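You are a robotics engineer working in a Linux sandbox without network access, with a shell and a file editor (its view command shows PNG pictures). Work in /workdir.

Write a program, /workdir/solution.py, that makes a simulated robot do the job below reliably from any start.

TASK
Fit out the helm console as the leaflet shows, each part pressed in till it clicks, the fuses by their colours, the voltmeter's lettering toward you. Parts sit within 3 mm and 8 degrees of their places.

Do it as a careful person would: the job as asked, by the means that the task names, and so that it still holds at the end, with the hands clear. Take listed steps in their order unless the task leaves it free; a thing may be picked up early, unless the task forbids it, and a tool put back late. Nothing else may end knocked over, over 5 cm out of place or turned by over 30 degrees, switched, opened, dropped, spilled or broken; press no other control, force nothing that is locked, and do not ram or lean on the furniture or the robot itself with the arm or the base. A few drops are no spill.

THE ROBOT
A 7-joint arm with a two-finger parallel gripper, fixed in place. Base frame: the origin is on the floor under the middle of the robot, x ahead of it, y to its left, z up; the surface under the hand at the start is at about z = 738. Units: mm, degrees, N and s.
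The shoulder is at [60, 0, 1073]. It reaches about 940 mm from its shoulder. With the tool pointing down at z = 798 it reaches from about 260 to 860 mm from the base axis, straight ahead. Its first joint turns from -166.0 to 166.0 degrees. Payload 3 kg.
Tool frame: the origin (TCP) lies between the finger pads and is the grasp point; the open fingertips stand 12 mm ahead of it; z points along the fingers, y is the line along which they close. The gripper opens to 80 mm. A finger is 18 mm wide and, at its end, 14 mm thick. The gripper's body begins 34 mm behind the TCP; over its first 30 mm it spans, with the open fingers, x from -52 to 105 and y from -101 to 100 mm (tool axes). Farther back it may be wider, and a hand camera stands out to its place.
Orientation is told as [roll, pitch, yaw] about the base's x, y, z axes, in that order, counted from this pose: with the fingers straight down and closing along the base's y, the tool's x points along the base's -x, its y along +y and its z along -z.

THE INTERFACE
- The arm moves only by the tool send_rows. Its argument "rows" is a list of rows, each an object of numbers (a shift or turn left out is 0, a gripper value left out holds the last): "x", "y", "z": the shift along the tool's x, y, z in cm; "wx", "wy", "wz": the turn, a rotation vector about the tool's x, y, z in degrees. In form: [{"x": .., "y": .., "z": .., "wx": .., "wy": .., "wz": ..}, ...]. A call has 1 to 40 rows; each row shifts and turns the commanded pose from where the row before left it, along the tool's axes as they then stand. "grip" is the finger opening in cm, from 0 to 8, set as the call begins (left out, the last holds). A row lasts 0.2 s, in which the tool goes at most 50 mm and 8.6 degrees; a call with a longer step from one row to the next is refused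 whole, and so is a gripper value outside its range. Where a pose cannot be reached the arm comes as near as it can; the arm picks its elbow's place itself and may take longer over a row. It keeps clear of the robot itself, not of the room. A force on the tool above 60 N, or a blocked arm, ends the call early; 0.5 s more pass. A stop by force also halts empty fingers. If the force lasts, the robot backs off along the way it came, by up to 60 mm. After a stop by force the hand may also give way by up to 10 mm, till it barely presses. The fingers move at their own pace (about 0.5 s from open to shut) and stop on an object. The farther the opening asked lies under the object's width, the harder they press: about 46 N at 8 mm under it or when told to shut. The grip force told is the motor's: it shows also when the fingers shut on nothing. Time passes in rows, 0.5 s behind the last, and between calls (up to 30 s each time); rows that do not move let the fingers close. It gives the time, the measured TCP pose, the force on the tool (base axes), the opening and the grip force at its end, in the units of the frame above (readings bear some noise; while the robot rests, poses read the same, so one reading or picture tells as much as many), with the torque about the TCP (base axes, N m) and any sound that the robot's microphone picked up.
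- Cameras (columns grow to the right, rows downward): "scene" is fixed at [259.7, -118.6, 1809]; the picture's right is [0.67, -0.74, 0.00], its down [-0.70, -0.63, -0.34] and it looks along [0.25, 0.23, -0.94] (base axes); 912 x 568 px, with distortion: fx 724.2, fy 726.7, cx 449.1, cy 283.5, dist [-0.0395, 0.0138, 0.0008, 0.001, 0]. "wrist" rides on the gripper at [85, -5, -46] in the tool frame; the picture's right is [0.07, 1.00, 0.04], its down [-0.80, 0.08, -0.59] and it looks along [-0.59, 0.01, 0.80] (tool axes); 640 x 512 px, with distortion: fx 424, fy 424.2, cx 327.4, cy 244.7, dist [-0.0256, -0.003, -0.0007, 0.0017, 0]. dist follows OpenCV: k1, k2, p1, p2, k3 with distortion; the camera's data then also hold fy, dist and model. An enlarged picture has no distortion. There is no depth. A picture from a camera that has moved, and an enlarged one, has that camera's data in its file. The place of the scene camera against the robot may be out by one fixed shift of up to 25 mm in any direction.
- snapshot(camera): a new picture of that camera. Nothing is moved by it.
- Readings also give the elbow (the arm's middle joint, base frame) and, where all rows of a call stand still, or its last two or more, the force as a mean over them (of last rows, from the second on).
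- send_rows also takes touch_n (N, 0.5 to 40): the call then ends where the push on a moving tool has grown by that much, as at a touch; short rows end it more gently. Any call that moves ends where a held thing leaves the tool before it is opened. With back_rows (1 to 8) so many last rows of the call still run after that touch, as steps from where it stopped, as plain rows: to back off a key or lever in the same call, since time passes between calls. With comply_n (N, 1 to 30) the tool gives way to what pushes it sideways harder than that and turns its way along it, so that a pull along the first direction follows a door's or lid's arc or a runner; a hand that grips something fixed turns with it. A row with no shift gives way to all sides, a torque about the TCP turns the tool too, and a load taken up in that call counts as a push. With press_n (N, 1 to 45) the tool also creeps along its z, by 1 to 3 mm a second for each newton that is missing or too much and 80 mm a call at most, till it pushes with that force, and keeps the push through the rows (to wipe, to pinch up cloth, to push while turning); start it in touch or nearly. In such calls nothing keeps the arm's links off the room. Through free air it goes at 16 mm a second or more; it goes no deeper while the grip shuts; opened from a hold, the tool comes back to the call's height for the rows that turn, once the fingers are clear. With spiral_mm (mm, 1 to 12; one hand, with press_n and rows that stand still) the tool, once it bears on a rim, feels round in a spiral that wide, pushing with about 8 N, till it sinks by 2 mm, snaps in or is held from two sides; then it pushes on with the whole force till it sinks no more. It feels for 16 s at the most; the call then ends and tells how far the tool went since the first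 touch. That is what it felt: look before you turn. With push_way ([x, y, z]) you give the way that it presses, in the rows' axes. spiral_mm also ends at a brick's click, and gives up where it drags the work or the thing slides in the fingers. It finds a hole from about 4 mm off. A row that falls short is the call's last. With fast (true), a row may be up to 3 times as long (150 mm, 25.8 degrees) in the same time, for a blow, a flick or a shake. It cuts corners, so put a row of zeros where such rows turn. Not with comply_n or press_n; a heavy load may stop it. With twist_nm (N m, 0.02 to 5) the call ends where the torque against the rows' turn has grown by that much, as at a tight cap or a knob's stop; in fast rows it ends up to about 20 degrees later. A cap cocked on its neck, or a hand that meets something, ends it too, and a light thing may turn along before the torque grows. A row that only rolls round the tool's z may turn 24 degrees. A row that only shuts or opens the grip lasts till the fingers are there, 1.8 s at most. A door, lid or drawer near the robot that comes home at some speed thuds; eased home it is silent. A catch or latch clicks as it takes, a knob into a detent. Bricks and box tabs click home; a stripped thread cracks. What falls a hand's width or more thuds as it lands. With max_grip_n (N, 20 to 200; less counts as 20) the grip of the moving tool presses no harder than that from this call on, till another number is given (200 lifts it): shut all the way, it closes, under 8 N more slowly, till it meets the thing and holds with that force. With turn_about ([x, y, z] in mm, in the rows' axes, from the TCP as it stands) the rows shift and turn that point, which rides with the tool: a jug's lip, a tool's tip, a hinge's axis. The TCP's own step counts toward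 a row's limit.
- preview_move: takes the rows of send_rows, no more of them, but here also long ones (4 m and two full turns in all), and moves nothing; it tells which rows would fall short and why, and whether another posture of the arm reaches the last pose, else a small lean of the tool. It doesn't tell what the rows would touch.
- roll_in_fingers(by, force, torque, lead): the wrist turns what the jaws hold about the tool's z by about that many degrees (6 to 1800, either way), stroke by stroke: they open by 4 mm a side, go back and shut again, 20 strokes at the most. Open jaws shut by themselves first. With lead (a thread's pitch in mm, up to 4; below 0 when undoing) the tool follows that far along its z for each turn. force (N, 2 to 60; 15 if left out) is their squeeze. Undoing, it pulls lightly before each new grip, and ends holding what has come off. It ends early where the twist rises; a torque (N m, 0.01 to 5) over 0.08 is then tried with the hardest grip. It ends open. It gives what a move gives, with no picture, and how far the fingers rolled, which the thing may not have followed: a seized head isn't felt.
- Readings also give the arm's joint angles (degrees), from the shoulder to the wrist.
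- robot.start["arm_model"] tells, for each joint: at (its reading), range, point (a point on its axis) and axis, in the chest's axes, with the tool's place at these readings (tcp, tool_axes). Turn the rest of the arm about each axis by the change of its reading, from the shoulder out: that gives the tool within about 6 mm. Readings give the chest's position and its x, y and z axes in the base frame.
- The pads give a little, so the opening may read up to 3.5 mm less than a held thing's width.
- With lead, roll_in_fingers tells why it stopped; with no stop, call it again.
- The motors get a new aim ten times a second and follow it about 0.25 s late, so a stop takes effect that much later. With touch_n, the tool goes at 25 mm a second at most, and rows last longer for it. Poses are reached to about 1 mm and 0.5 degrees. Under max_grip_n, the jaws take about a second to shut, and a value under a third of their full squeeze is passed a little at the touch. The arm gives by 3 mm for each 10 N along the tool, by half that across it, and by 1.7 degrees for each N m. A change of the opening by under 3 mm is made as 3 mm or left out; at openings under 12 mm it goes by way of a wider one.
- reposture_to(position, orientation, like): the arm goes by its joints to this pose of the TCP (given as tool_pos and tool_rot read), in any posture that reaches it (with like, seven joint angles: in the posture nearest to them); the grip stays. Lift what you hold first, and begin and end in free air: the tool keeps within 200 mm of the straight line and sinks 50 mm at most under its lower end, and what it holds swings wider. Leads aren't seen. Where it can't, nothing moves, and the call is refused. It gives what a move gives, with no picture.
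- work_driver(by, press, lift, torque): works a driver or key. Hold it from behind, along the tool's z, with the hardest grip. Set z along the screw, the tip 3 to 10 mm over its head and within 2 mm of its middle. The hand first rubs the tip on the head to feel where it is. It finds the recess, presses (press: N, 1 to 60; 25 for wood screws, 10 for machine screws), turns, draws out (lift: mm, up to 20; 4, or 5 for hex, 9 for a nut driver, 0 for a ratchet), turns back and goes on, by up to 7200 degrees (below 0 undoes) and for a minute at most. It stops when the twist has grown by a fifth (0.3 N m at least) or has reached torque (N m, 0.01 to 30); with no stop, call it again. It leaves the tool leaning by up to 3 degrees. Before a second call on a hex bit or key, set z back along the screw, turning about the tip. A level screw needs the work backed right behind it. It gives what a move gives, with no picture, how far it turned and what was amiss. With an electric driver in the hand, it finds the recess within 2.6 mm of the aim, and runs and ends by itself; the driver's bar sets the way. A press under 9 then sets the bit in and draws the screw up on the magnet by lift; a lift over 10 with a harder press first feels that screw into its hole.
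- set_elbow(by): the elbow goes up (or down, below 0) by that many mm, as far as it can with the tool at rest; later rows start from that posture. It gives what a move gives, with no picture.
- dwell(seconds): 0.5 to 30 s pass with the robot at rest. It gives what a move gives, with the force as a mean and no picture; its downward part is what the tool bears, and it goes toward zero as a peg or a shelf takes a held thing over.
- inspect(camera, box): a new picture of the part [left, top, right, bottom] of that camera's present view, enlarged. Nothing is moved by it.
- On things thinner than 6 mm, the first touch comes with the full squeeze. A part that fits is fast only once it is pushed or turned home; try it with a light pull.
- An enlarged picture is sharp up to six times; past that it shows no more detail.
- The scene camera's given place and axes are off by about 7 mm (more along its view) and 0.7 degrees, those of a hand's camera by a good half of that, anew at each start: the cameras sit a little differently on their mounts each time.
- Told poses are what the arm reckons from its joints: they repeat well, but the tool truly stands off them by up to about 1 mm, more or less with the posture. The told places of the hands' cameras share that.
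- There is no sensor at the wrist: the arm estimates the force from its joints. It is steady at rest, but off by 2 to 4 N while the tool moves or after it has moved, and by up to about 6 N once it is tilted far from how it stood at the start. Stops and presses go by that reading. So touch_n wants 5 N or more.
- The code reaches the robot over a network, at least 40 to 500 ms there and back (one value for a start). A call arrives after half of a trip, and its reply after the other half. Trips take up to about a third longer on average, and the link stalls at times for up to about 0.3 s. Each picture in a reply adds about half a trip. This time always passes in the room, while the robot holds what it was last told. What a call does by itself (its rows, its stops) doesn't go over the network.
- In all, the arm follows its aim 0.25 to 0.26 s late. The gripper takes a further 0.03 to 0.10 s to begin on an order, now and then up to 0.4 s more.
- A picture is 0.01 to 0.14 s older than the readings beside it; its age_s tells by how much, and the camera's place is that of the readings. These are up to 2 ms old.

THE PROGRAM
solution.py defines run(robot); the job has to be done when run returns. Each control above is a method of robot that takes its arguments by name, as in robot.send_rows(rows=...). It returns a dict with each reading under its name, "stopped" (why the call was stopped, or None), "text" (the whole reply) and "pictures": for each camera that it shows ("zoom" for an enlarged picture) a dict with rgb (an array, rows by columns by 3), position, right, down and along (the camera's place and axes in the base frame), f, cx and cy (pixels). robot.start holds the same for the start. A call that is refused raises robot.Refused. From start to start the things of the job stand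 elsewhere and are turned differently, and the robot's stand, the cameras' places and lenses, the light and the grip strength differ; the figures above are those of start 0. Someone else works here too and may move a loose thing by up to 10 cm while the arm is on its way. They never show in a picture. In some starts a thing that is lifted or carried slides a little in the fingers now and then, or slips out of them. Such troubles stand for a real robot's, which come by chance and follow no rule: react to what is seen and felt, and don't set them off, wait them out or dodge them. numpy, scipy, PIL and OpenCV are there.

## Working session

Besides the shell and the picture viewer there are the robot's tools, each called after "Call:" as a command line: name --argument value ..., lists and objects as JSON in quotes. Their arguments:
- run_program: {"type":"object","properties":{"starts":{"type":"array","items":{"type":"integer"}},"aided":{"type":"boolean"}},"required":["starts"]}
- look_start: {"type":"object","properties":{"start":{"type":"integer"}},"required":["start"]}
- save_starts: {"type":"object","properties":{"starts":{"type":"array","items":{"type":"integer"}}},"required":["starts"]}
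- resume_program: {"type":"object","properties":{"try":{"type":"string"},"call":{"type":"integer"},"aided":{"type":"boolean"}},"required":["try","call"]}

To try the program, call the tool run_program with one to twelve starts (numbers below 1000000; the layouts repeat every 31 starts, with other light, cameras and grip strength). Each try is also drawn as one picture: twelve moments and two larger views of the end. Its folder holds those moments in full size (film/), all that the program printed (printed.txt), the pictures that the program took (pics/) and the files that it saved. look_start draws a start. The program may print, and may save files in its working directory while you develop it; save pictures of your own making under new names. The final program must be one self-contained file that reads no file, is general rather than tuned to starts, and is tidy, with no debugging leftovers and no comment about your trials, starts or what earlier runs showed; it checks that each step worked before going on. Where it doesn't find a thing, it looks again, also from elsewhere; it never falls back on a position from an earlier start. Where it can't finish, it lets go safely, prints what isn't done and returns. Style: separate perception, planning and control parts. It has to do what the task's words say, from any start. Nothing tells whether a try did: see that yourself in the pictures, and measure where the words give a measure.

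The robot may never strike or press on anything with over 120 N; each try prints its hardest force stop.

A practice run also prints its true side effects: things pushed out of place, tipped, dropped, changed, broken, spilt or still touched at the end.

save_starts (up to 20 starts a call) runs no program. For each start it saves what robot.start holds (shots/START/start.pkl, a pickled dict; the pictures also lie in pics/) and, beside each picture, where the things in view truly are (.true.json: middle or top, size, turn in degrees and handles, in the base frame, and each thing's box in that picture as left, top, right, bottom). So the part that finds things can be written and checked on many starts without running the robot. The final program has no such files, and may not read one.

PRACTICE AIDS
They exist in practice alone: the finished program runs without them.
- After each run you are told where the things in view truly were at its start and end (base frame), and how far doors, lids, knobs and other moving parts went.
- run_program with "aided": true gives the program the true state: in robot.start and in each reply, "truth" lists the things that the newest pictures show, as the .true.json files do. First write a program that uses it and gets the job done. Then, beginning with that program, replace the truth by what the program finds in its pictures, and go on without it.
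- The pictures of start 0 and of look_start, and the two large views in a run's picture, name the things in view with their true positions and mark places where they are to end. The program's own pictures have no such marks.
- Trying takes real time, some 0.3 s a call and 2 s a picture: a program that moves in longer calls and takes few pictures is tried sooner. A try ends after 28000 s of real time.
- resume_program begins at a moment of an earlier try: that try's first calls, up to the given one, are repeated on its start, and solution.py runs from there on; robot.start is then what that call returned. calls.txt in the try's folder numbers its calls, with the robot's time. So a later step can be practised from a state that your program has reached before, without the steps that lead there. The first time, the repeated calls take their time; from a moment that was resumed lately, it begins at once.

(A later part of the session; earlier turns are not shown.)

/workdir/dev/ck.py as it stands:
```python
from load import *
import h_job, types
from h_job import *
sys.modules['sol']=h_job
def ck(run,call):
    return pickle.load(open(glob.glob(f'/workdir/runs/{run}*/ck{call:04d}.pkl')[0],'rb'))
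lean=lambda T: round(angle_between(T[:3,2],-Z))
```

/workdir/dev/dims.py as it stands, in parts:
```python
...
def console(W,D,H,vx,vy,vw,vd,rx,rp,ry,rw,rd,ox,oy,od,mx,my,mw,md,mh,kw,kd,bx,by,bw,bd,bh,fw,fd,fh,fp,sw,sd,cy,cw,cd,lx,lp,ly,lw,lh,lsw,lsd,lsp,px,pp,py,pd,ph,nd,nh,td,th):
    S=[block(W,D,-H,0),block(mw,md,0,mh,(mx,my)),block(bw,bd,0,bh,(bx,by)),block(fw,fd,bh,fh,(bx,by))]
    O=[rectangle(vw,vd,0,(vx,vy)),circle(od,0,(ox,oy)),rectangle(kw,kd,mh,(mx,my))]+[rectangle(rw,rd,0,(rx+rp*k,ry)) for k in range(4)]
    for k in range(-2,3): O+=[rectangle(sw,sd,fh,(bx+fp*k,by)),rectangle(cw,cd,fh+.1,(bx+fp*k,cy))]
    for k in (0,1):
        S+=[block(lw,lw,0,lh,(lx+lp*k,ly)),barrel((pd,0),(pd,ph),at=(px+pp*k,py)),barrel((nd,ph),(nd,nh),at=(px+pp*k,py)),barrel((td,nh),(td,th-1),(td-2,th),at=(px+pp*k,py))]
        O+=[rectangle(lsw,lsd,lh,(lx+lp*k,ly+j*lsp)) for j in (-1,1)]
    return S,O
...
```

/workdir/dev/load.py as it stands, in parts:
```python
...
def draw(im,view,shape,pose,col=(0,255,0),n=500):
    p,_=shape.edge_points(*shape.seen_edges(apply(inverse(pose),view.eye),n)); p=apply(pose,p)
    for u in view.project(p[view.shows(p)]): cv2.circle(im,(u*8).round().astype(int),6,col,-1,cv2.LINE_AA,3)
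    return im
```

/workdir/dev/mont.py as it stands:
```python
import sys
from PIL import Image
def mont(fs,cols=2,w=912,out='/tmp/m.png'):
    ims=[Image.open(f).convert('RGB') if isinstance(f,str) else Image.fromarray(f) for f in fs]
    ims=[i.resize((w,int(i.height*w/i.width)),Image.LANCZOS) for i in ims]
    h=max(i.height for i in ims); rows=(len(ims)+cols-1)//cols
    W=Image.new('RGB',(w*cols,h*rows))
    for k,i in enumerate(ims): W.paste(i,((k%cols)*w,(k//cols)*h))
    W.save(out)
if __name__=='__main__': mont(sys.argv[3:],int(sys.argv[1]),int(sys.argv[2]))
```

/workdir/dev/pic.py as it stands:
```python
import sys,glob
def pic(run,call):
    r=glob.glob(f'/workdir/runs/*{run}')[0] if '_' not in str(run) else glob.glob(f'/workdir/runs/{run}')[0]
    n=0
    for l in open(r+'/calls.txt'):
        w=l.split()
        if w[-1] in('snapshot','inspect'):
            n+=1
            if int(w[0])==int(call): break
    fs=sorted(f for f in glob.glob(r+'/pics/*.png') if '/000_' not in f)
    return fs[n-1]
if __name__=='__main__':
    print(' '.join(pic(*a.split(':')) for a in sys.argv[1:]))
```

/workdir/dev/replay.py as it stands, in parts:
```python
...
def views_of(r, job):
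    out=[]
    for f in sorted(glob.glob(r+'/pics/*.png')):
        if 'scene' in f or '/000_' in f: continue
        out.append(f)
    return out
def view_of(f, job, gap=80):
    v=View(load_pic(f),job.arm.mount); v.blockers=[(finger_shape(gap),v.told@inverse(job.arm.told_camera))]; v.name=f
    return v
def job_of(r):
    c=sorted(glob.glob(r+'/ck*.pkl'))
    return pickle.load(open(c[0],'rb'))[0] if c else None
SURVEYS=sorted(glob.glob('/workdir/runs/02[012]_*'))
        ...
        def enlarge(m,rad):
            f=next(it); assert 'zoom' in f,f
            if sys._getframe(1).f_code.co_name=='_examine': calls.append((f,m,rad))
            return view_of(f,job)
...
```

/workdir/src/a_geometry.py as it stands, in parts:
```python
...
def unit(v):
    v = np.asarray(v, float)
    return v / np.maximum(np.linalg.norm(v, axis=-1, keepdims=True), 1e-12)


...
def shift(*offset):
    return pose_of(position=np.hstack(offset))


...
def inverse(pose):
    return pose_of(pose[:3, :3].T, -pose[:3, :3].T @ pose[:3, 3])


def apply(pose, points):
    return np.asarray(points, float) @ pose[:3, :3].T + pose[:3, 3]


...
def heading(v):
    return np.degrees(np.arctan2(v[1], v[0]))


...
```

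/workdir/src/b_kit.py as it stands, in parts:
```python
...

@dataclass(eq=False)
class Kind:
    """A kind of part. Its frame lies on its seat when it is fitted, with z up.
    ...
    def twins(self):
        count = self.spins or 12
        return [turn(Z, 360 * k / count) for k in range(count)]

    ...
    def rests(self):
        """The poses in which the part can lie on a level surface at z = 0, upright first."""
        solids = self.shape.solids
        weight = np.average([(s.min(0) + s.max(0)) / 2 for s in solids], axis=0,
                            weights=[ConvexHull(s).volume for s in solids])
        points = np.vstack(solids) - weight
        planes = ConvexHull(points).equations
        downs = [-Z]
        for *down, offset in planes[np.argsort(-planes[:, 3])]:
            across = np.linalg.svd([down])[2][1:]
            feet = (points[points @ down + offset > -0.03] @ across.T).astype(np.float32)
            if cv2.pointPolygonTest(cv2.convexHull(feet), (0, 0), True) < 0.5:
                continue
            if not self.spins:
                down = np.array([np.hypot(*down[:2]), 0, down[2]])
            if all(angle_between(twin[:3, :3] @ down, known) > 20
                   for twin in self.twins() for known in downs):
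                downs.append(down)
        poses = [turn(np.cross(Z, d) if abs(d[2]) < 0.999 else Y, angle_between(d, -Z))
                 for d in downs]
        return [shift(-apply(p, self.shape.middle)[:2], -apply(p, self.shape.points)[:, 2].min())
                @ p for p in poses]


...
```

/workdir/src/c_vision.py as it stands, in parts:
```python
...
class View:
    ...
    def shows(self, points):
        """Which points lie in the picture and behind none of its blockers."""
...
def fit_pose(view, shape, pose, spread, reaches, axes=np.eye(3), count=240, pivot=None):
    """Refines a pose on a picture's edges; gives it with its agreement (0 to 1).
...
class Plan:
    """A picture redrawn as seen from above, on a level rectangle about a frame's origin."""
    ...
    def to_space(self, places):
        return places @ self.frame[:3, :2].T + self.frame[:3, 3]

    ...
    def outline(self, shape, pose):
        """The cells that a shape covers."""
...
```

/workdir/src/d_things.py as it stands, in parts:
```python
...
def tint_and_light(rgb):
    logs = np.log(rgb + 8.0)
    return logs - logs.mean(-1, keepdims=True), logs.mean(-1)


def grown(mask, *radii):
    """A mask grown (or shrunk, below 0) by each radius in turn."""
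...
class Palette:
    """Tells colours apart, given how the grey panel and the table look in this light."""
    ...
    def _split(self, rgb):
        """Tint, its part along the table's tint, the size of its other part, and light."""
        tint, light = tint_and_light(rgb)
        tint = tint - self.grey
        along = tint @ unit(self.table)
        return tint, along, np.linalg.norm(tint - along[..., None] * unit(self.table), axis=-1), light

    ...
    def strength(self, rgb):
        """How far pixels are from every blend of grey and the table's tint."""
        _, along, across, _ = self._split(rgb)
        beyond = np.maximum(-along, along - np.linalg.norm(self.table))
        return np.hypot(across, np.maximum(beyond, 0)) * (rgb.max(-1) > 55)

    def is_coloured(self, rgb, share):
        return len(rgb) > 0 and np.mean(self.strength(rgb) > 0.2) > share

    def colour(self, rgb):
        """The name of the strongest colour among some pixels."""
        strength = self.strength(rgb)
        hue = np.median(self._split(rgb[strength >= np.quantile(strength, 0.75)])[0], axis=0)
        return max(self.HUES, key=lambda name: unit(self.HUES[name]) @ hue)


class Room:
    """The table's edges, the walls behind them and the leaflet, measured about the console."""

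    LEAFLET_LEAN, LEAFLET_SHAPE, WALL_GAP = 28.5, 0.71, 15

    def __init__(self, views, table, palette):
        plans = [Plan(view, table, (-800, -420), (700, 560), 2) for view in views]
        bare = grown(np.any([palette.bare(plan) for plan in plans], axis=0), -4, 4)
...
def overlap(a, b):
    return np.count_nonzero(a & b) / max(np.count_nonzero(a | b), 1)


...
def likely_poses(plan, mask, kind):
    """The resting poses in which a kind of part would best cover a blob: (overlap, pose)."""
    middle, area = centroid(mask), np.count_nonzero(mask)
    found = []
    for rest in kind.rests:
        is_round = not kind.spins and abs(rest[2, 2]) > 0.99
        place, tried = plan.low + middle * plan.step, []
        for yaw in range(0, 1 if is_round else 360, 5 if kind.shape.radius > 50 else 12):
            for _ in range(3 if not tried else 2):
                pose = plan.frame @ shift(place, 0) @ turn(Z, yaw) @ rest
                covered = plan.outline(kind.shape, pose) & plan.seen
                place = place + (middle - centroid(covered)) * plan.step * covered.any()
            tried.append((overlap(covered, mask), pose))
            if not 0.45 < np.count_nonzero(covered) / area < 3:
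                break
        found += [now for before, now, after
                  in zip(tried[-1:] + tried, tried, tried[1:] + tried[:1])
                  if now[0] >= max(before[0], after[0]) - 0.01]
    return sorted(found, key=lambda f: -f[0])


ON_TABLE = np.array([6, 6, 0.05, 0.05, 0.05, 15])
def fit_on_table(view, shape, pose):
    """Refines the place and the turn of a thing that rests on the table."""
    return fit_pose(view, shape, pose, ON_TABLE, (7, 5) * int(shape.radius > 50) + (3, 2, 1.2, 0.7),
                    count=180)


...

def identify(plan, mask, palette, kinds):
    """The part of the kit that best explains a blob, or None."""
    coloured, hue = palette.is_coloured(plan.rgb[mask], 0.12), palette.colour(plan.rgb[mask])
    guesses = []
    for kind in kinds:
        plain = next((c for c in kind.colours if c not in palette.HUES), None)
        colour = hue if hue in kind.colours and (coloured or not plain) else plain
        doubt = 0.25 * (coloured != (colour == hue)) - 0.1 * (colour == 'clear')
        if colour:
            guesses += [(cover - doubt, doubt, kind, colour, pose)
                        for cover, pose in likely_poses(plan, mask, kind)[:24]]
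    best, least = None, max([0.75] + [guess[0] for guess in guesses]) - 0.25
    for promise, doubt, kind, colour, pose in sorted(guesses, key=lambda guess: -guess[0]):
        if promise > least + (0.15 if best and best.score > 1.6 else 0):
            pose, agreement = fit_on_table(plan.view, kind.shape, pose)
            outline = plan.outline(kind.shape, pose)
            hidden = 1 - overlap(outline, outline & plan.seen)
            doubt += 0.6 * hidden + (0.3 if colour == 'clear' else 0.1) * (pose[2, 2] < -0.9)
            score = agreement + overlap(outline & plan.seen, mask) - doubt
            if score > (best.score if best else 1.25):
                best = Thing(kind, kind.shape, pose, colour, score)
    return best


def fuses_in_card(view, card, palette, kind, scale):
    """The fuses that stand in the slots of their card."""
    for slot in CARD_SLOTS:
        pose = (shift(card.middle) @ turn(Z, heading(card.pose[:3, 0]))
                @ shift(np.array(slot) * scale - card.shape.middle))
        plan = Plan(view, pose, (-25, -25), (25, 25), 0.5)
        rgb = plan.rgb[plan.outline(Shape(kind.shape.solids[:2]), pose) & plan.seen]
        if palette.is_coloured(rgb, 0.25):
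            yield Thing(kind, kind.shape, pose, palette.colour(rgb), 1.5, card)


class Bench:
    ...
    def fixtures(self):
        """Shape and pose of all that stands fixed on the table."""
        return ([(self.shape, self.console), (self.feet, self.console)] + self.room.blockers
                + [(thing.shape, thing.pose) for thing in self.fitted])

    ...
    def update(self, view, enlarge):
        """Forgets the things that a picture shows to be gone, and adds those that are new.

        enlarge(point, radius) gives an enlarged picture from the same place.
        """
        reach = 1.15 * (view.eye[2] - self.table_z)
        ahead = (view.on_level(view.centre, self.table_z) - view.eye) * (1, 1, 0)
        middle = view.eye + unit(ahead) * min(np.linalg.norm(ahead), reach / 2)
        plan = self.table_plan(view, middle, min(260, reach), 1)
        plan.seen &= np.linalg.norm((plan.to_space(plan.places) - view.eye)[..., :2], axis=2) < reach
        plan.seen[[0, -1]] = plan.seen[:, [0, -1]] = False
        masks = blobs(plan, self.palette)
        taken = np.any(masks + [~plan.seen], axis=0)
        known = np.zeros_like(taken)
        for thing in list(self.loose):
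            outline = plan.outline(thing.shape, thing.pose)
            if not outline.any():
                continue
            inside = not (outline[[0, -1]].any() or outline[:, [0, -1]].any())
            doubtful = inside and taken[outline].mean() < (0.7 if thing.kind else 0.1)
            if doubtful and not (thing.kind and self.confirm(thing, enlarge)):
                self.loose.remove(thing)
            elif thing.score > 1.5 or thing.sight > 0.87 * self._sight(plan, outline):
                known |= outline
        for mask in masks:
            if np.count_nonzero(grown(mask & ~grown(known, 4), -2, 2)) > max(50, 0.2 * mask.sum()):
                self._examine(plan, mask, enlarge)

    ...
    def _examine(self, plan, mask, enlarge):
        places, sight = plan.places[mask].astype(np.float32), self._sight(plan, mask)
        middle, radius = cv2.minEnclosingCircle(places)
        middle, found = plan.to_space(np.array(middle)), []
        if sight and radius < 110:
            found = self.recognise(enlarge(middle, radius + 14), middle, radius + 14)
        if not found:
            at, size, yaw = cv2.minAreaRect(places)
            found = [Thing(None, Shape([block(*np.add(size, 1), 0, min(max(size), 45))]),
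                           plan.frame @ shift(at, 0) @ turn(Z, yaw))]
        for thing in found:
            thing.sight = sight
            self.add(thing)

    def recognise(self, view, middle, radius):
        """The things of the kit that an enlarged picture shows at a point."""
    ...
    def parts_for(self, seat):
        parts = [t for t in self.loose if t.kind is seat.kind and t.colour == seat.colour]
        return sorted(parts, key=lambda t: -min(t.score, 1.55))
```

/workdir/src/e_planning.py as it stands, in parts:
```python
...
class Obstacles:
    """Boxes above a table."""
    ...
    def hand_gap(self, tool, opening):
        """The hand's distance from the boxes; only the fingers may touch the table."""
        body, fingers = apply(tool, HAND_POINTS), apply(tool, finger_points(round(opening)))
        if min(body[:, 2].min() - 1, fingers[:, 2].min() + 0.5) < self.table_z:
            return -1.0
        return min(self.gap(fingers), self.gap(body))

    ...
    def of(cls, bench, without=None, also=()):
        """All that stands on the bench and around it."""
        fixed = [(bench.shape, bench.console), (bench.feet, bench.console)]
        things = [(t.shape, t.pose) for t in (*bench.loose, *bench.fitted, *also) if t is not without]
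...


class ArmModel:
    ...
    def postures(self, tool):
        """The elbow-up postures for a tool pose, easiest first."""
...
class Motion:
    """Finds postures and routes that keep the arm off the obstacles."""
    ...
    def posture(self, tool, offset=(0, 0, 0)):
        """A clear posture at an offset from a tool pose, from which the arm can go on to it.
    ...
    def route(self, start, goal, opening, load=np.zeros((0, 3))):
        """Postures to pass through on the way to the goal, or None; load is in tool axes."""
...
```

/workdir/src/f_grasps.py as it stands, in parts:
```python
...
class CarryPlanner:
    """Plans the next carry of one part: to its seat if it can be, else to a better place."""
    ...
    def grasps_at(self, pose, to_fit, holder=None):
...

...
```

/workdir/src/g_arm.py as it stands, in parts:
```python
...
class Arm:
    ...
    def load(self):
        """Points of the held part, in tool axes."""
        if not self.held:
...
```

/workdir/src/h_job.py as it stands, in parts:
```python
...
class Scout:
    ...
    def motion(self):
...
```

```bash
cd /workdir/dev && cat > t33.py <<'EOT'
from replay import *
Z_=pickle.load(open('zooms0.pkl','rb'))|pickle.load(open('zooms1.pkl','rb'))
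rows=[]
for r,calls in sorted(Z_.items()):
    job=job_of(r); b=job.bench
    for f,m,rad in calls:
        for t in b.loose:
            if t.kind and t.kind.name not in('fuse card','cover') and np.linalg.norm((t.middle-m)[:2])<30:
                v=view_of(f,job); v.blockers+=b.fixtures()
                plan=Plan(v,shift(t.middle),(-40,-40),(40,40),0.5)
                o=plan.outline(t.shape,t.pose); inner=grown(o&plan.seen,-2)
                if not inner.any(): continue
                rgb=plan.rgb[inner]; tint=tint_and_light(rgb)[0]-b.palette.grey
                red=tint@unit(Palette.HUES['red'])
                top=np.linalg.norm(tint,axis=1); sel=top>np.quantile(top,0.6); h=np.median(tint[sel],axis=0)
                rows.append((t.kind.name,t.colour,r[-3:],f[-12:-9],(o&plan.seen).sum()/o.sum(),np.mean(b.palette.strength(rgb)>0.2),np.mean((red>0.55)&(rgb.max(1)>45)),np.mean((tint[:,0]-tint[:,1]>0.6)),np.quantile(tint[:,0]-tint[:,1],0.95),np.degrees(np.arctan2(h@unit((0,1,-1)),h@unit((2,-1,-1)))),np.linalg.norm(h)))
pickle.dump(rows,open('/tmp/rows.pkl','wb'))
for key in sorted({x[:2] for x in rows}):
    a=np.array([x[4:] for x in rows if x[:2]==key and x[4]>0.9])
    print(key,len(a),'\n  min',a.min(0),'\n  med',np.median(a,0),'\n  max',a.max(0))
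EOT
time python3 t33.py
```

```text
('boot', 'black') 26 
  min [  1.     0.     0.     0.    -0.01 -41.95   0.04] 
  med [ 1.    0.    0.    0.    0.1  33.76  0.11] 
  max [  1.     0.     0.     0.     0.23 172.9    0.35]
('boot', 'red') 28 
  min [ 1.    0.95  1.    1.    1.15 -8.14  1.03] 
  med [ 1.    1.    1.    1.    1.45 11.54  1.26] 
  max [ 1.    1.    1.    1.    1.65 25.72  1.85]
('fuse', 'blue') 24 
  min [   1.      0.67    0.      0.     -0.07 -157.47    0.59] 
  med [   1.      0.75    0.      0.      0.01 -151.55    0.88] 
  max [   1.      0.8     0.      0.      0.18 -144.59    1.15]
('fuse', 'green') 25 
  min [  1.     0.67   0.     0.    -0.16 126.43   0.45] 
  med [  1.     0.72   0.     0.     0.02 138.12   0.68] 
  max [  1.     0.91   0.     0.     0.17 150.04   0.89]
('fuse', 'red') 50 
  min [  0.93   0.69   0.66   0.67   0.89 -10.04   0.82] 
  med [1.   0.74 0.71 0.72 1.31 7.87 1.17] 
  max [ 1.    0.91  0.85  0.87  1.65 20.9   1.45]
('fuse', 'yellow') 24 
  min [ 0.96  0.66  0.3   0.    0.11 50.75  0.74] 
  med [ 1.    0.72  0.7   0.    0.19 55.64  1.45] 
  max [ 1.    0.79  0.73  0.    0.39 58.78  2.39]
('outlet', 'black') 29 
  min [   1.      0.      0.      0.     -0.04 -172.06    0.02] 
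  med [ 1.    0.    0.    0.    0.16 34.75  0.12] 
  max [  1.     0.03   0.     0.     0.28 104.06   0.32]
('relay', 'black') 56 
  min [   0.95    0.      0.      0.     -0.04 -172.02    0.02] 
  med [ 1.    0.    0.    0.    0.2  30.75  0.18] 
  max [  1.     0.14   0.     0.     0.36 123.74   0.42]
('rocker', 'black') 91 
  min [   0.91    0.      0.      0.     -0.04 -175.07    0.02] 
  med [ 1.    0.    0.    0.    0.15 29.21  0.08] 
  max [  1.     0.21   0.2    0.2    1.01 173.19   0.48]
('rocker', 'red') 27 
  min [ 1.    0.22  0.21  0.22  0.95 -5.04  0.59] 
  med [1.   0.34 0.34 0.33 1.26 8.32 0.94] 
  max [ 1.    0.47  0.45  0.5   1.51 25.78  1.56]
('switch grip', 'red') 28 
  min [ 0.96  0.94  0.2   0.21  0.99 -3.98  0.55] 
  med [1.   1.   1.   1.   1.38 6.59 1.09] 
  max [ 1.    1.    1.    1.    1.64 27.71  1.78]
('voltmeter', 'black') 26 
  min [  0.92   0.     0.     0.    -0.05 -67.09   0.04] 
  med [ 1.    0.    0.    0.    0.15 65.61  0.11] 
  max [  1.     0.01   0.     0.     0.32 137.44   0.25]
real	0m14.062s
user	0m12.893s
sys	0m0.578s
```

```bash
cd /workdir && python3 - <<'EOT'
import re
p='src/d_things.py'; s=open(p).read()
s=s.replace('''        return max(self.HUES, key=lambda name: unit(self.HUES[name]) @ hue)
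''','''        return max(self.HUES, key=lambda name: unit(self.HUES[name]) @ hue)

    def paint(self, rgb, choices):
        """Which of its possible colours a part has, from pixels that show nothing else."""
        if len(choices) == 1 or not len(rgb):
            return choices[-1]
        if 'black' not in choices:
            return self.colour(rgb)
        return 'red' if np.mean(self._split(rgb)[0] @ (1, -1, 0) > 0.6) > 0.07 else 'black'
''')
s=s.replace('''    return fit_pose(view, shape, pose, ON_TABLE, (7, 5) * int(shape.radius > 50) + (3, 2, 1.2, 0.7),
                    count=180)
''','''    if shape.radius < 50:
        return fit_pose(view, shape, pose, ON_TABLE, (3, 2, 1.2, 0.7), count=180)
    pose = fit_pose(view, shape, pose, ON_TABLE, (7, 5, 3))[0]
    fits = [fit_pose(view, shape, pose @ shift(slide, 0, 0), ON_TABLE, (4, 2, 1.2, 0.7))
            for slide in (0, -6, 6, -12, 12, -18, 18)]      # long sides tell nothing of the ends
    return max(fits, key=lambda fit: fit[1])
''')
s=s.replace('''    for rest in kind.rests:
        is_round = not kind.spins and abs(rest[2, 2]) > 0.99
        place, tried = plan.low + middle * plan.step, []
        for yaw in range(0, 1 if is_round else 360, 5 if kind.shape.radius > 50 else 12):
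''','''    for rest in kind.rests:
        period = 360 if abs(rest[2, 2]) < 0.99 else 360 // (kind.spins or 360)
        place, tried = plan.low + middle * plan.step, []
        for yaw in range(0, period, 5 if kind.shape.radius > 50 else 12):
''')
old=s[s.index('def identify('):s.index('def fuses_in_card')]
new='''def identify(plan, mask, palette, kinds):
    """The part of the kit that best explains a blob, or None."""
    coloured, hue = palette.is_coloured(plan.rgb[mask], 0.12), palette.colour(plan.rgb[mask])
    guesses = []
    for kind in kinds:
        plain = any(colour not in palette.HUES for colour in kind.colours)
        suits = hue in kind.colours if coloured else plain
        if plain or hue in kind.colours:
            doubt = 0.25 * (not suits) - 0.1 * ('clear' in kind.colours)
            guesses += [(cover - doubt, doubt, kind, pose)
                        for cover, pose in likely_poses(plan, mask, kind)[:24]]
    best, least = None, max([0.75] + [guess[0] for guess in guesses]) - 0.25
    for promise, doubt, kind, pose in sorted(guesses, key=lambda guess: -guess[0]):
        if promise > least + (0.15 if best and best.score > 1.6 else 0):
            pose, agreement = fit_on_table(plan.view, kind.shape, pose)
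            outline = plan.outline(kind.shape, pose)
            hidden = 1 - overlap(outline, outline & plan.seen)
            doubt += 0.6 * hidden + (0.3 if 'clear' in kind.colours else 0.1) * (pose[2, 2] < -0.9)
            score = agreement + overlap(outline & plan.seen, mask) - doubt
            if score > (best.score if best else 1.25):
                colour = palette.paint(plan.rgb[grown(outline & plan.seen, -2)], kind.colours)
                best = Thing(kind, kind.shape, pose, colour, score)
    return best


'''
s=s.replace(old,new)
s=s.replace('''        middle, found = plan.to_space(np.array(middle)), []
        if sight and radius < 110:
            found = self.recognise(enlarge(middle, radius + 14), middle, radius + 14)
        if not found:
''','''        middle, found = plan.to_space(np.array(middle)), []
        if sight and radius < 110:
            view = enlarge(middle, radius + 14)
            found = self.recognise(view, middle, radius + 14)
            if found and view.shows(apply(found[0].pose, found[0].shape.points)).mean() < 0.9:
                found[0].score, sight = min(found[0].score, SURE - 0.05), 0.6 * sight
        if not found:
''')
s=s.replace("elif thing.score > 1.5 or","elif thing.score >= SURE or")
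s=s.replace("palette.colour(rgb), 1.5, card)","palette.colour(rgb), SURE, card)")
s=s.replace("key=lambda t: -min(t.score, 1.55))","key=lambda t: -min(t.score, SURE))")
s=s.replace('''@dataclass(eq=False)
class Thing:''','''SURE = 1.5      # a thing with this score needs no second look


@dataclass(eq=False)
class Thing:''')
open(p,'w').write(s)
p='src/b_kit.py'; s=open(p).read()
s=s.replace('''            if cv2.pointPolygonTest(cv2.convexHull(feet), (0, 0), True) < 0.5:
''','''            if cv2.pointPolygonTest(cv2.convexHull(feet), (0, 0), True) < 0.5 or -offset > 50:
''')
open(p,'w').write(s)
EOT
cd dev; cat > t34.py <<'EOT'
from replay import *
for r in [x for x in SURVEYS if len(sys.argv)<3 or x[-3:] in sys.argv[2:]][slice(*eval(sys.argv[1]))]:
    job=job_of(r)
    if not job: continue
    b=job.bench; m=job.arm.model; o=[]; t0=time.time(); q=job.arm.joints
    for st in b.steps:
        for seat in st:
            P=b.parts_for(seat)
            if not P: continue
            th=P[0]; s=seat.kind.name[:3]+':'
            for k in range(3):
                c=CarryPlanner(m,b,th,seat).plan()
                if not c: s+='NONE%s'%apply(inverse(b.console),th.middle)[:2].round(); break
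                mo=Motion(m,Obstacles.of(b,th))
                for g in (c.pick.posture,c.place.posture):
                    if mo.route(q,g,30) is None: s+='NOWAY'
                    q=g
                s+='%d>%d'%(lean(c.pick.pose@c.grasp.tool),lean(c.place.pose@c.grasp.tool))
                if c.to_seat: s+=('p%.0f'%c.place.proud if c.place.proud else '')+('(%.0f,%.0f)'%(c.pick.cost,c.place.cost) if c.pick.cost>2.5 or c.place.cost>4 else ''); break
                s+=','; th.pose=c.place.pose; th.holder=None
            b.loose.remove(th); th.pose=b.console@shift(seat.place); b.fitted.append(th); o.append(s)
    print(r[-3:],round(time.time()-t0),' '.join(o),flush=True)
EOT
export OMP_NUM_THREADS=1 OPENBLAS_NUM_THREADS=1; time (python3 t34.py 0,14,2 > /tmp/r0 & python3 t34.py 1,14,2 > /tmp/r1; wait); cat /tmp/r0 /tmp/r1 | sort
```

```text
124 35 fus:3>3,3>3,0>0, fus:0>0,52>35p3 fus:3>3,0>0,0>0, fus:10>77p2(0,5) fus:0>0,0>0,0>0, cov:10>10 rel:34>56 rel:28>62 swi:0>0 vol:0>0 boo:10>10 boo:0>0 roc:0>0,20>65 roc:34>51p7 roc:40>45,0>0 roc:0>0,40>45 out:0>0
125 25 fus:3>3,52>35p3 fus:0>0,52>35p3 fus:52>35p3 fus:0>0,52>35p3 fus:45>42p3(1,4) cov:NONE[256. 236.] rel:40>50 rel:20>70 swi:0>0 vol:0>0 boo:0>0 boo:0>0 roc:10>75 roc:NONE[-178.   19.] roc:0>0,20>65,0>0 roc:49>36 out:0>0
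126 34 fus:0>0,52>35p3 fus:0>0,52>35p3 fus:52>35p3 fus:0>0,20>67p3(0,4) fus:NONE[182. -50.] cov:0>0 rel:0>0,28>62 rel:0>0,20>70 swi:0>0 vol:0>0 boo:10>10 boo:0>0 roc:10>75 roc:0>0,34>51 roc:40>40,52>33,0>0 roc:0>0,49>36 out:0>0
127 17 fus:3>3,52>35p3 fus:10>10,52>35p3 fus:NOWAY0>0,52>35p3 fus:10>10,NOWAY10>77p2(1,5) fus:0>0 cov:0>0 rel:28>62 rel:20>70 swi:0>0 vol:0>0 boo:0>0 boo:0>0 roc:28>57 roc:28>57p7 roc:49>36,0>0 roc:34>51 out:0>0
128 31 fus:0>0,52>35p3 fus:0>0,52>35p2 fus:0>0,52>35p3 fus:0>0,52>35p3 fus:10>77p2(0,5) cov:NONE[132. 153.] rel:28>62 rel:20>70 swi:0>0 vol:0>0 boo:0>0 boo:10>10 roc:10>75 roc:34>51(0,4) roc:5>5,20>65,0>0 roc:NONE[-270.  254.] out:0>0
129 29 fus:0>0,52>35p3 fus:0>0,52>35p3 fus:0>0,52>35p3 fus:3>3,52>35p3 cov:0>0 rel:40>50 rel:0>0 swi:0>0 vol:0>0 boo:10>10 boo:0>0 roc:10>75 roc:10>10,49>36 roc:5>5,20>65,0>0 roc:11>11,40>45 out:0>0
130 39 fus:0>0,52>35p3 fus:45>42p3(0,4) fus:0>0,52>35p3 fus:3>3,20>67p3(0,4) fus:NONE[160. -10.] cov:0>0 rel:34>56 rel:0>0,34>56 swi:0>0 vol:0>0 boo:10>10 boo:0>0 roc:10>75 roc:0>0,34>51 roc:0>0,55>30p16 roc:0>0,49>36 out:34>34
131 31 fus:52>35p3 fus:0>0,52>35p2 fus:0>0,52>35p3 fus:0>0,10>77p2(0,5) fus:0>0,49>38p2 cov:10>10 rel:0>0,40>50 rel:0>0,34>56 swi:0>0 vol:0>0 boo:0>0 boo:0>0 roc:20>65 roc:11>11,34>51 roc:20>65,0>0 roc:20>20,49>36 out:0>0
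132 33 fus:0>0,52>35p3 fus:10>10,52>35p3 fus:0>0,45>42p3 fus:0>0,52>35p3 fus:3>3,52>35p3 cov:NONE[428. -68.] rel:10>10,34>56 rel:40>50 swi:45>45(3,3) vol:0>0 boo:28>28 boo:0>0 roc:10>75 roc:28>28,34>51 roc:NONE[-181.   10.] roc:0>0,49>36 out:0>0
133 22 fus:0>0,52>35p3 fus:3>3,49>38p4 fus:0>0,28>59p3 fus:NOWAYNOWAY20>67p3(2,4) fus:10>77p3(0,5) cov:0>0 rel:0>0,34>56 rel:0>0,28>62 swi:NONE[-265.  250.] vol:0>0 boo:0>0 boo:0>0 roc:10>75 roc:0>0,34>51 roc:55>30p16 roc:28>57p4 out:0>0
134 19 fus:0>0,52>35p3 fus:0>0,52>35p2 fus:49>38p2 fus:NONE[213.  53.] fus:0>0,49>38p2 cov:NONE[392.  77.] rel:28>62 rel:0>0,20>70 swi:0>0 vol:0>0 boo:0>0 boo:0>0 roc:20>65p13(2,5) roc:0>0,34>51 roc:40>45,0>0 roc:28>57p4 out:0>0
135 33 fus:0>0,52>35p3 fus:0>0,52>35p2 fus:NONE[445. -12.] fus:0>0,52>35p3 fus:3>3,10>77p2(0,5) cov:0>0 rel:28>62 rel:34>56 swi:10>10 vol:0>0 boo:0>0 boo:0>0,0>0 roc:28>57 roc:28>57(0,5) roc:NONE[ 18. 147.] roc:0>0,49>36 out:10>10
136 25 fus:10>10,52>35p3 fus:10>10,52>35p2 fus:0>0,52>35p3 fus:10>10,52>35p2 fus:28>28,0>0,49>38p2 cov:NONE[-26. 166.] rel:28>62 rel:20>70 swi:0>0 vol:0>0 boo:0>0 boo:0>0 roc:40>45 roc:20>65p13(2,4) roc:20>65,0>0 roc:49>36 out:0>0
137 21 fus:52>35p3 fus:0>0,52>35p3 fus:10>10,52>35p3 fus:0>0 cov:0>0 rel:10>10,28>62 rel:0>0,20>70 swi:0>0 vol:0>0 boo:0>0 boo:0>0 roc:0>0,20>65 roc:49>36 roc:0>0,NOWAY49>36,0>0 roc:34>51 out:0>0
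real	3m37.049s
user	6m8.103s
sys	0m25.133s
```

```bash
cd /workdir/dev; cat > t35.py <<'EOT'
from replay import *
r=[x for x in SURVEYS if x.endswith(sys.argv[1])][0]; job=job_of(r); b=job.bench; m=job.arm.model
print('shoulder',apply(inverse(b.console),m.shoulder),b.scale, 'leaflet',apply(inverse(b.console),b.room.blockers[0][1][:3,3]))
for seat in b.steps[0]:
    th=b.parts_for(seat)[0]; P=CarryPlanner(m,b,th,seat); kind=th.kind
    print(seat,seat.place)
    for g in P.grasps_at(th.pose,True):
        if g.width<10: continue
        o=[]
        for twin in kind.twins():
            pose=b.console@shift(seat.place)@twin
            tool=pose@g.tool
            gaps=np.array([P.obstacles.hand_gap(shift(0,0,p)@tool,g.width+6) for p in (2,3,4,5)])
            ps=m.postures(shift(0,0,3)@tool)
            f=P.motion.posture(shift(0,0,3)@tool,57*Z)
            loc=inverse(b.console)@tool
            o.append(('L' if loc[0,2]>0 else 'R','cam+' if loc[2,0]>0 else 'cam-',gaps,len(ps),f and round(float(f[1]),1)))
        print('  ',lean(th.pose@g.tool),lean(tool),round(g.cost,1),*o)
    if seat is b.steps[0][1]: break
EOT
python3 t35.py 124 | sed 's/array//g; s/  */ /g'
```

```text
shoulder [ 105.33 -483.86 295.93] 0.9459470665613022 leaflet [ 81. 224.95 -37.84]
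green fuse [-3.78 58.65 11.35]
 0 87 0.0 ('L', 'cam-', ([-1., -1., -1., -1.]), 2, None) ('R', 'cam-', ([-1., -1., -1., -1.]), 10, None)
 0 87 0.0 ('L', 'cam+', ([-17.91, -18.91, -18.88, -18.65]), 10, None) ('R', 'cam+', ([-17.91, -18.91, -18.88, -18.65]), 10, None)
 10 97 0.3 ('L', 'cam+', ([ -1. , -1. , -1. , -18.66]), 10, None) ('R', 'cam+', ([ -1. , -1. , -1. , -18.66]), 10, None)
 10 97 0.3 ('L', 'cam-', ([-1., -1., -1., -1.]), 0, None) ('R', 'cam-', ([-1., -1., -1., -1.]), 10, None)
 10 77 0.8 ('L', 'cam-', ([-1., -1., -1., -1.]), 3, None) ('R', 'cam-', ([-1., -1., -1., -1.]), 10, None)
 10 77 0.8 ('L', 'cam+', ([-17.88, -16.88, -15.88, -14.88]), 10, None) ('R', 'cam+', ([-17.88, -16.88, -15.88, -14.88]), 10, None)
 20 107 1.3 ('L', 'cam-', ([-1., -1., -1., -1.]), 0, None) ('R', 'cam-', ([-1., -1., -1., -1.]), 10, None)
 20 107 1.3 ('L', 'cam+', ([-1., -1., -1., -1.]), 10, None) ('R', 'cam+', ([-1., -1., -1., -1.]), 10, None)
 52 35 3.0 ('L', 'cam-', ([0.3, 1.3, 2.3, 3.3]), 3, 1.8) ('R', 'cam-', ([0.02, 1.02, 2.02, 3.02]), 10, 0.1)
red fuse [-26.49 58.65 11.35]
 0 87 0.0 ('L', 'cam-', ([-1., -1., -1., -1.]), 1, None) ('R', 'cam-', ([-1., -1., -1., -1.]), 10, None)
 0 87 0.0 ('L', 'cam+', ([-17.56, -18.56, -18.88, -18.65]), 10, None) ('R', 'cam+', ([-17.91, -18.91, -18.88, -18.65]), 10, None)
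 10 97 0.3 ('L', 'cam-', ([-1., -1., -1., -1.]), 0, None) ('R', 'cam-', ([-1., -1., -1., -1.]), 10, None)
 10 97 0.3 ('L', 'cam+', ([ -1. , -1. , -1. , -18.66]), 10, None) ('R', 'cam+', ([ -1. , -1. , -1. , -18.66]), 10, None)
 10 77 0.8 ('L', 'cam-', ([-1., -1., -1., -1.]), 3, 2.8) ('R', 'cam-', ([-1., -1., -1., -1.]), 10, None)
 10 77 0.8 ('L', 'cam+', ([-17.88, -16.88, -15.88, -14.88]), 10, None) ('R', 'cam+', ([-17.88, -16.88, -15.88, -14.88]), 10, None)
 20 107 1.3 ('L', 'cam-', ([-1., -1., -1., -1.]), 0, None) ('R', 'cam-', ([-1., -1., -1., -1.]), 10, None)
 20 107 1.3 ('L', 'cam+', ([-1., -1., -1., -1.]), 10, None) ('R', 'cam+', ([-1., -1., -1., -1.]), 10, None)
 52 35 3.0 ('L', 'cam-', ([0.3, 1.3, 2.3, 3.3]), 4, 1.9) ('R', 'cam-', ([0.02, 1.02, 2.02, 3.02]), 10, 0.1)
```

```bash
cd /workdir; cat dev/fd.py | head -30; python3 dev/fd.py 017 | cut -c1-330; dev/lg 017 136 169; python3 - <<'EOT'
import pickle
s=pickle.load(open('shots/0/start.pkl','rb')); print(s['arm_model']['range'], list(s))
EOT
```

```text
import sys,re,glob,numpy as np
num=lambda s:np.array([float(x) for x in s.split()])
for f in sorted(glob.glob(f'/workdir/runs/{sys.argv[1]}*/log.txt')):
  home=None
  for l in open(f):
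    if 'PLAN' in l: name=' '.join(l.split()[2:4])
    if 'HOME' in l: home=num(re.search(r'HOME \[(.*?)\]',l)[1]); print('\n',l.split()[0],name,end=': '); first=True
    elif 'END' in l or 'SETBACK' in l: home=None
    elif home is not None and 'send' in l:
        m=re.search(r'\[([^\[]*?)\] F \[(.*?)\]',l); p=num(m[1])-home; F=num(m[2])
        if first or p[2]>30: first=False; continue
        print(('g' if 'grip' in l else 't' if 'touch ' in l else '')+'%.1f/%.0f'%(p[2],F[2])+('(%.1f,%.1f|%.0f)'%(p[0],p[1],np.hypot(*F[:2])) if 'touch ' in l or 'heard' in l else '')+(re.search(r"heard': '(.*?)'",l)[1] if 'heard' in l else ''),end=' ')
print()

 [139] red fuse: t5.6/2(0.3,0.2|2) 5.5/6 5.1/10 4.6/13 4.6/14 4.6/1 g4.4/0 
 [152] red fuse: 6.0/1 g6.2/1 g6.2/1 t6.2/1(-0.2,0.0|0) 6.2/6 6.2/12 5.0/13 5.0/18 5.0/22 5.0/27 2.2/27(-0.6,-0.1|2)snap 2.2/3 g3.0/0 
 [220] yellow fuse: t5.5/-0(0.4,-0.2|1) 5.5/3 5.5/6 5.5/8 5.4/11 5.4/13 5.4/-0 g5.4/-1 
 [234] yellow fuse: 5.7/2 g6.2/1 g6.2/1 t6.2/2(0.2,0.3|1) 6.2/5 6.2/9 6.2/14 6.2/17 4.4/18 1.1/17(-0.5,0.3|2)snap 1.1/3 g0.6/2 
 [296] red fuse: t7.0/2(0.3,0.2|1) 7.0/6 7.0/9 6.9/11 6.5/12 6.5/15 6.4/17 4.7/15 4.3/22 2.8/22(-0.6,0.1|2)snap 1.8/-3 g1.8/1 
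 [328] clear cover: t2.9/2(0.2,0.0|1) 2.7/8 2.5/12 1.7/17(-0.2,-0.2|1)snap 1.7/3 g1.6/1 
 [356] black relay: t7.7/-0(-0.2,0.2|3) 7.7/3 7.6/9 6.1/8 4.9/13 4.0/16 2.4/16 0.4/17(-0.5,0.1|2)snap 0.3/1 g0.2/-0 
 [389] black relay: t6.5/-1(-0.3,0.0|3) 6.5/2 6.4/5 6.0/7 5.9/10 5.4/11 5.0/14 4.2/17 3.0/17 2.3/21 0.3/19(-0.2,-0.5|2)snap -0.1/-5 g0.0/-1 
 [421] red switch: t8.8/2(0.4,-0.3|2) 6.1/1 2.5/1 1.5/10 1.3/17 0.4/22(-0.5,-0.2|3)snap 0.4/5 g0.4/1 
 [448] black voltmeter: t2.0/2(-0.1,0.4|2) 1.9/5 1.9/10 1.8/14 1.8/18 1.8/23 1.7/27 1.7/32 0.6/38(-0.2,0.0|4)snap 0.6/4 g0.6/1 
 [565] black rocker: t2.5/3(0.1,0.2|3) 2.3/8 2.2/15 1.4/17(0.3,0.1|2)snap 1.4/3 g1.4/3 
 [590] black rocker: t5.6/-1(-0.1,0.1|2) 4.7/0 2.5/2 1.2/6 1.1/13 1.0/21 -0.1/22(-0.2,-0.2|5)snap 0.0/-1 g0.0/-0 
 [638] black rocker: t1.7/-2(1.2,0.2|4)snap g1.7/0 
 [659] red rocker: t2.3/1(0.1,0.2|3) 2.1/6 1.0/10(-0.1,0.8|3)snap 1.0/4 g1.0/-1 
 [685] black outlet: t1.4/4(-0.6,0.3|2) 1.4/6 1.3/8 0.3/7(-0.6,0.0|1)snap 0.3/2 g0.3/0 
[136] send [246.2 591.3 805.] F [-1. -0.3 -1.6] gap 17.4 
[136] END take None
[136] BEGIN insert
[137] repo [562.6 88.3 856.3] F [-1.8 1.4 -1.4] gap 17.4 
[138] CONSOLE [-0.5 -0.1 -0.1]
[139] INHAND [0.7 -0. -0.8 0.1 0.3 -0.1] origin [0.1 -1.1 0.1] 0.92
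[139] HOME [562.1 89. 795.8] entry 6.3
[140] send [562.8 88.6 809.8] F [0. 1.3 -0.1] gap 17.4 
[141] send {'touch_n': 7} [562.4 89.2 801.4] F [-0.6 1.5 1.6] gap 17.4 @ 9: touch 
[142] send [562.3 89.2 801.3] F [2.1 2.1 5.7] gap 17.4 
[143] send [562.2 89.1 800.9] F [0.5 1.9 10.1] gap 17.4 
[144] send [562.2 88.9 800.4] F [3. 2.2 13.3] gap 17.4 
[145] send [562.2 88.9 800.4] F [2.7 2.1 14.2] gap 17.4 
[146] send [562.3 89. 800.4] F [-0.2 1.3 1.2] gap 17.4 
[147] send {'grip': 2.4} [561.8 88.8 800.2] F [-0.2 1.4 0.4] gap 24.4 
[148] send [562.7 68.8 862.4] F [-1.2 0.9 -1.6] gap 24.4 
[149] END insert False
[149] BEGIN press
[150] send {'grip': 4.06} [562.9 69. 862.5] F [-1.1 0.9 -1.3] gap 40.3 
[151] repo [562. 101. 859.] F [-1.2 -1.1 0.1] gap 40.3 
[152] CONSOLE [-0.6 0.2 0.1]
[152] HOME [561.3 101.1 799.2] entry 6.3
[154] send [561.3 100.9 819.9] F [-0.4 0.6 0.9] gap 40.3 
[155] send {'touch_n': 7} [561.1 101.1 805.2] F [0. 0.2 1.3] gap 40.3 
[156] send {'grip': 0.0} [561.2 101.1 805.4] F [-0.4 0.4 1.] gap 17.8 
[157] send {'grip': 0.0} [561.1 101.1 805.4] F [-0.5 0.3 0.9] gap 17.4 
[158] send {'touch_n': 7} [561.1 101.1 805.4] F [0. 0.3 1.1] gap 17.4 @ 3: touch 
[159] send [561.1 101.1 805.4] F [-1.9 0. 5.9] gap 17.4 
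[160] send [561.2 101. 805.4] F [-1.4 -0.7 11.9] gap 17.4 
[161] send [560.9 100.8 804.2] F [1. -1. 13.2] gap 17.4 
[162] send [560.9 100.8 804.2] F [-0.6 -1.2 17.8] gap 17.4 
[163] send [560.8 100.8 804.2] F [-0.2 -0.5 21.5] gap 17.4 
[164] send [560.9 100.9 804.2] F [-2.7 -0.5 26.8] gap 17.4 
[165] send [560.7 101. 801.4] F [0.2 -1.6 27.3] gap 17.4 {'heard': 'snap'}
[166] send [560.8 100.9 801.4] F [-3.2 -0.6 3.3] gap 17.4 
[167] send {'grip': 4.06} [561.3 101.7 802.2] F [-2. 0.3 0.3] gap 40.3 
[168] send [561.1 101.4 866.9] F [-0.6 -0.2 -1.6] gap 40.3 
[169] END press True
[169] PLAN yellow fuse [352.7 55. -36.6] up [-1. -0. 0.] (False, 'w', 18, 'lean', 0, 0, 'cost', ([0., 0., 0.]), 'proud', 0.0) 1.7 s
[169] BEGIN take
[[-164.0, 164.0], [-99.0, 99.0], [-164.0, 164.0], [6.0, 174.0], [-164.0, 164.0], [-33.0, 179.0], [-209.0, 119.0]] ['stopped', 'text', 'time_s', 'tool_pos', 'tool_rot', 'force', 'torque', 'finger_gap', 'finger_force', 'joint angles', 'elbow', 'chest position', 'chest axes', 'pictures', 'arm_model']
```

```bash
cd /workdir; grep -n -E "BEGIN press|END insert|END press" runs/017_start3/log.txt | head -8; python3 dev/mont.py 4 450 runs/017_start3/dbg_0134_hand.jpg $(ls runs/017_start3/dbg_01[34]*hand.jpg | tail -1) $(python3 dev/pic.py $(grep -E "END insert|END press" runs/017_start3/log.txt | head -6 | sed 's/\[\([0-9]*\)\].*/017_start3:\1/'))
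```

```text
104:[149] END insert False
105:[149] BEGIN press
125:[169] END press True
196:[231] END insert False
197:[231] BEGIN press
216:[250] END press True
288:[311] END insert True
318:[337] END insert True
```

View /tmp/m.png

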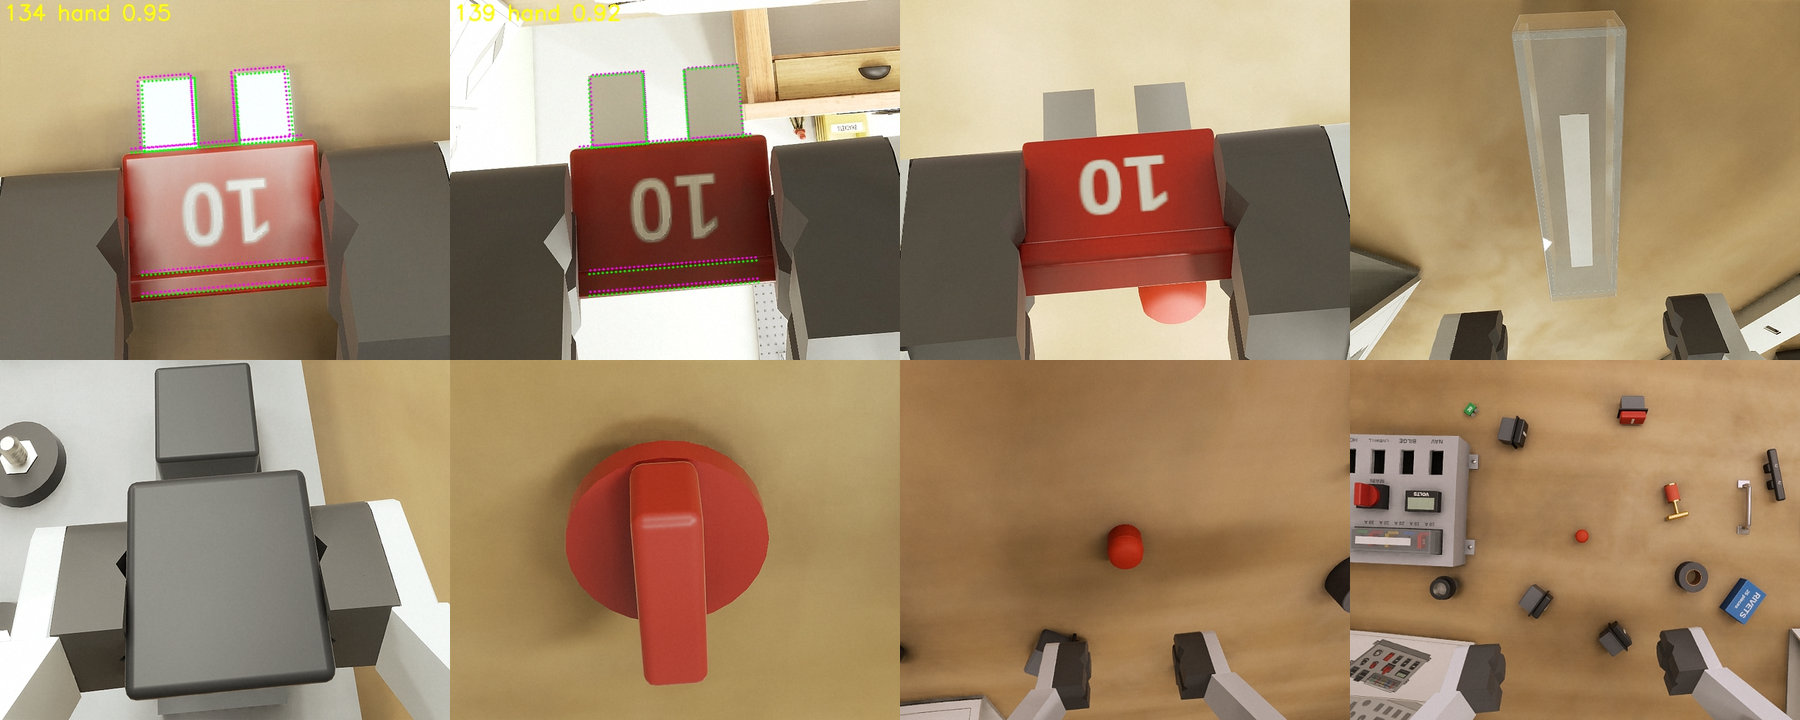

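```bash
cd /workdir/dev; cat > t36.py <<'EOT'
from replay import *
ims=[]
for r in SURVEYS:
    job=job_of(r)
    if not job: continue
    b=job.bench; fs=[f for f in views_of(r,job) if 'wrist' in f]
    vs=[view_of(f,job) for f in fs[1:9]]
    room=Room(vs,b.table,b.palette) if len(sys.argv)>1 else b.room
    v=vs[6]; im=v.rgb.copy()
    for s,p in room.blockers:
        draw(im,v,s,p,n=1500); l=inverse(b.table)@p
        print(r[-3:],room.low,room.high,l[:2,3],round(heading(l[:3,0]),1),round(np.ptp(s.points[:,0])-6),round(b.scale,2))
    cv2.putText(im,r[-3:],(5,40),0,1.5,(255,255,0),3); ims.append(im)
mont(ims,6,330)
EOT
python3 t36.py
```

```text
124 [-664 -262] [478 438] [ 81.   224.95] -2.6 430 0.95
125 [-662 -262] [476 436] [-80.   187.87] -0.6 432 1.04
126 [-680 -260] [478 436] [ 84. 218.] -0.0 432 1.05
127 [-666 -260] [478 438] [ 57.   216.48] -2.5 434 0.98
128 [-668 -260] [478 438] [ 26. 224.] -0.0 432 1.01
129 [-682 -260] [478 440] [  9.  199.9] -5.7 282 0.94
130 [-662 -260] [478 436] [-19.  228.6] 1.5 430 1.08
131 [-664 -260] [476 436] [-81.   214.31] -1.9 426 1.0
132 [-664 -260] [478 438] [-32.   220.09] -2.6 432 1.05
133 [-664 -260] [476 436] [ 19. 214.] 0.0 434 1.07
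134 [-682 -260] [480 440] [-35.   213.86] -2.6 430 0.98
135 [-684 -260] [478 438] [ 71.   206.03] 1.8 430 1.0
136 [-664 -258] [476 436] [ 84. 220.] 0.0 432 1.03
137 [-664 -260] [478 436] [ 67. 226.] -0.0 430 0.97
138 [-666 -258] [478 436] [ -5.   176.92] -1.6 430 1.05
140 [-662 -260] [480 438] [-84.   186.36] 5.2 432 0.97
141 [-680 -258] [476 438] [ -2. 212.] 0.0 436 0.98
142 [-664 -258] [478 438] [ 80. 200.] -0.0 428 0.97
143 [-668 -258] [478 440] [ -0. 186.] -0.0 432 1.06
144 [-682 -258] [478 436] [ -4.   198.38] 5.4 428 0.96
145 [-662 -260] [476 436] [  6.   210.82] -5.5 432 0.99
146 [-664 -260] [478 438] [-15.   214.12] -5.2 430 1.03
147 [-664 -260] [476 434] [-29.   213.72] -5.8 430 1.0
148 [-664 -258] [476 436] [ 25.   198.64] -5.2 430 0.98
149 [-666 -262] [476 434] [ 82.   194.42] -1.1 432 1.06
151 [-662 -260] [476 436] [-30. 200.] -0.0 436 0.93
152 [-666 -258] [478 438] [-14.   207.77] -1.6 432 0.94
153 [-682 -260] [476 436] [ 58. 216.] -0.0 432 1.0
154 [-664 -258] [476 436] [ 54.   199.84] -0.7 432 0.98
```

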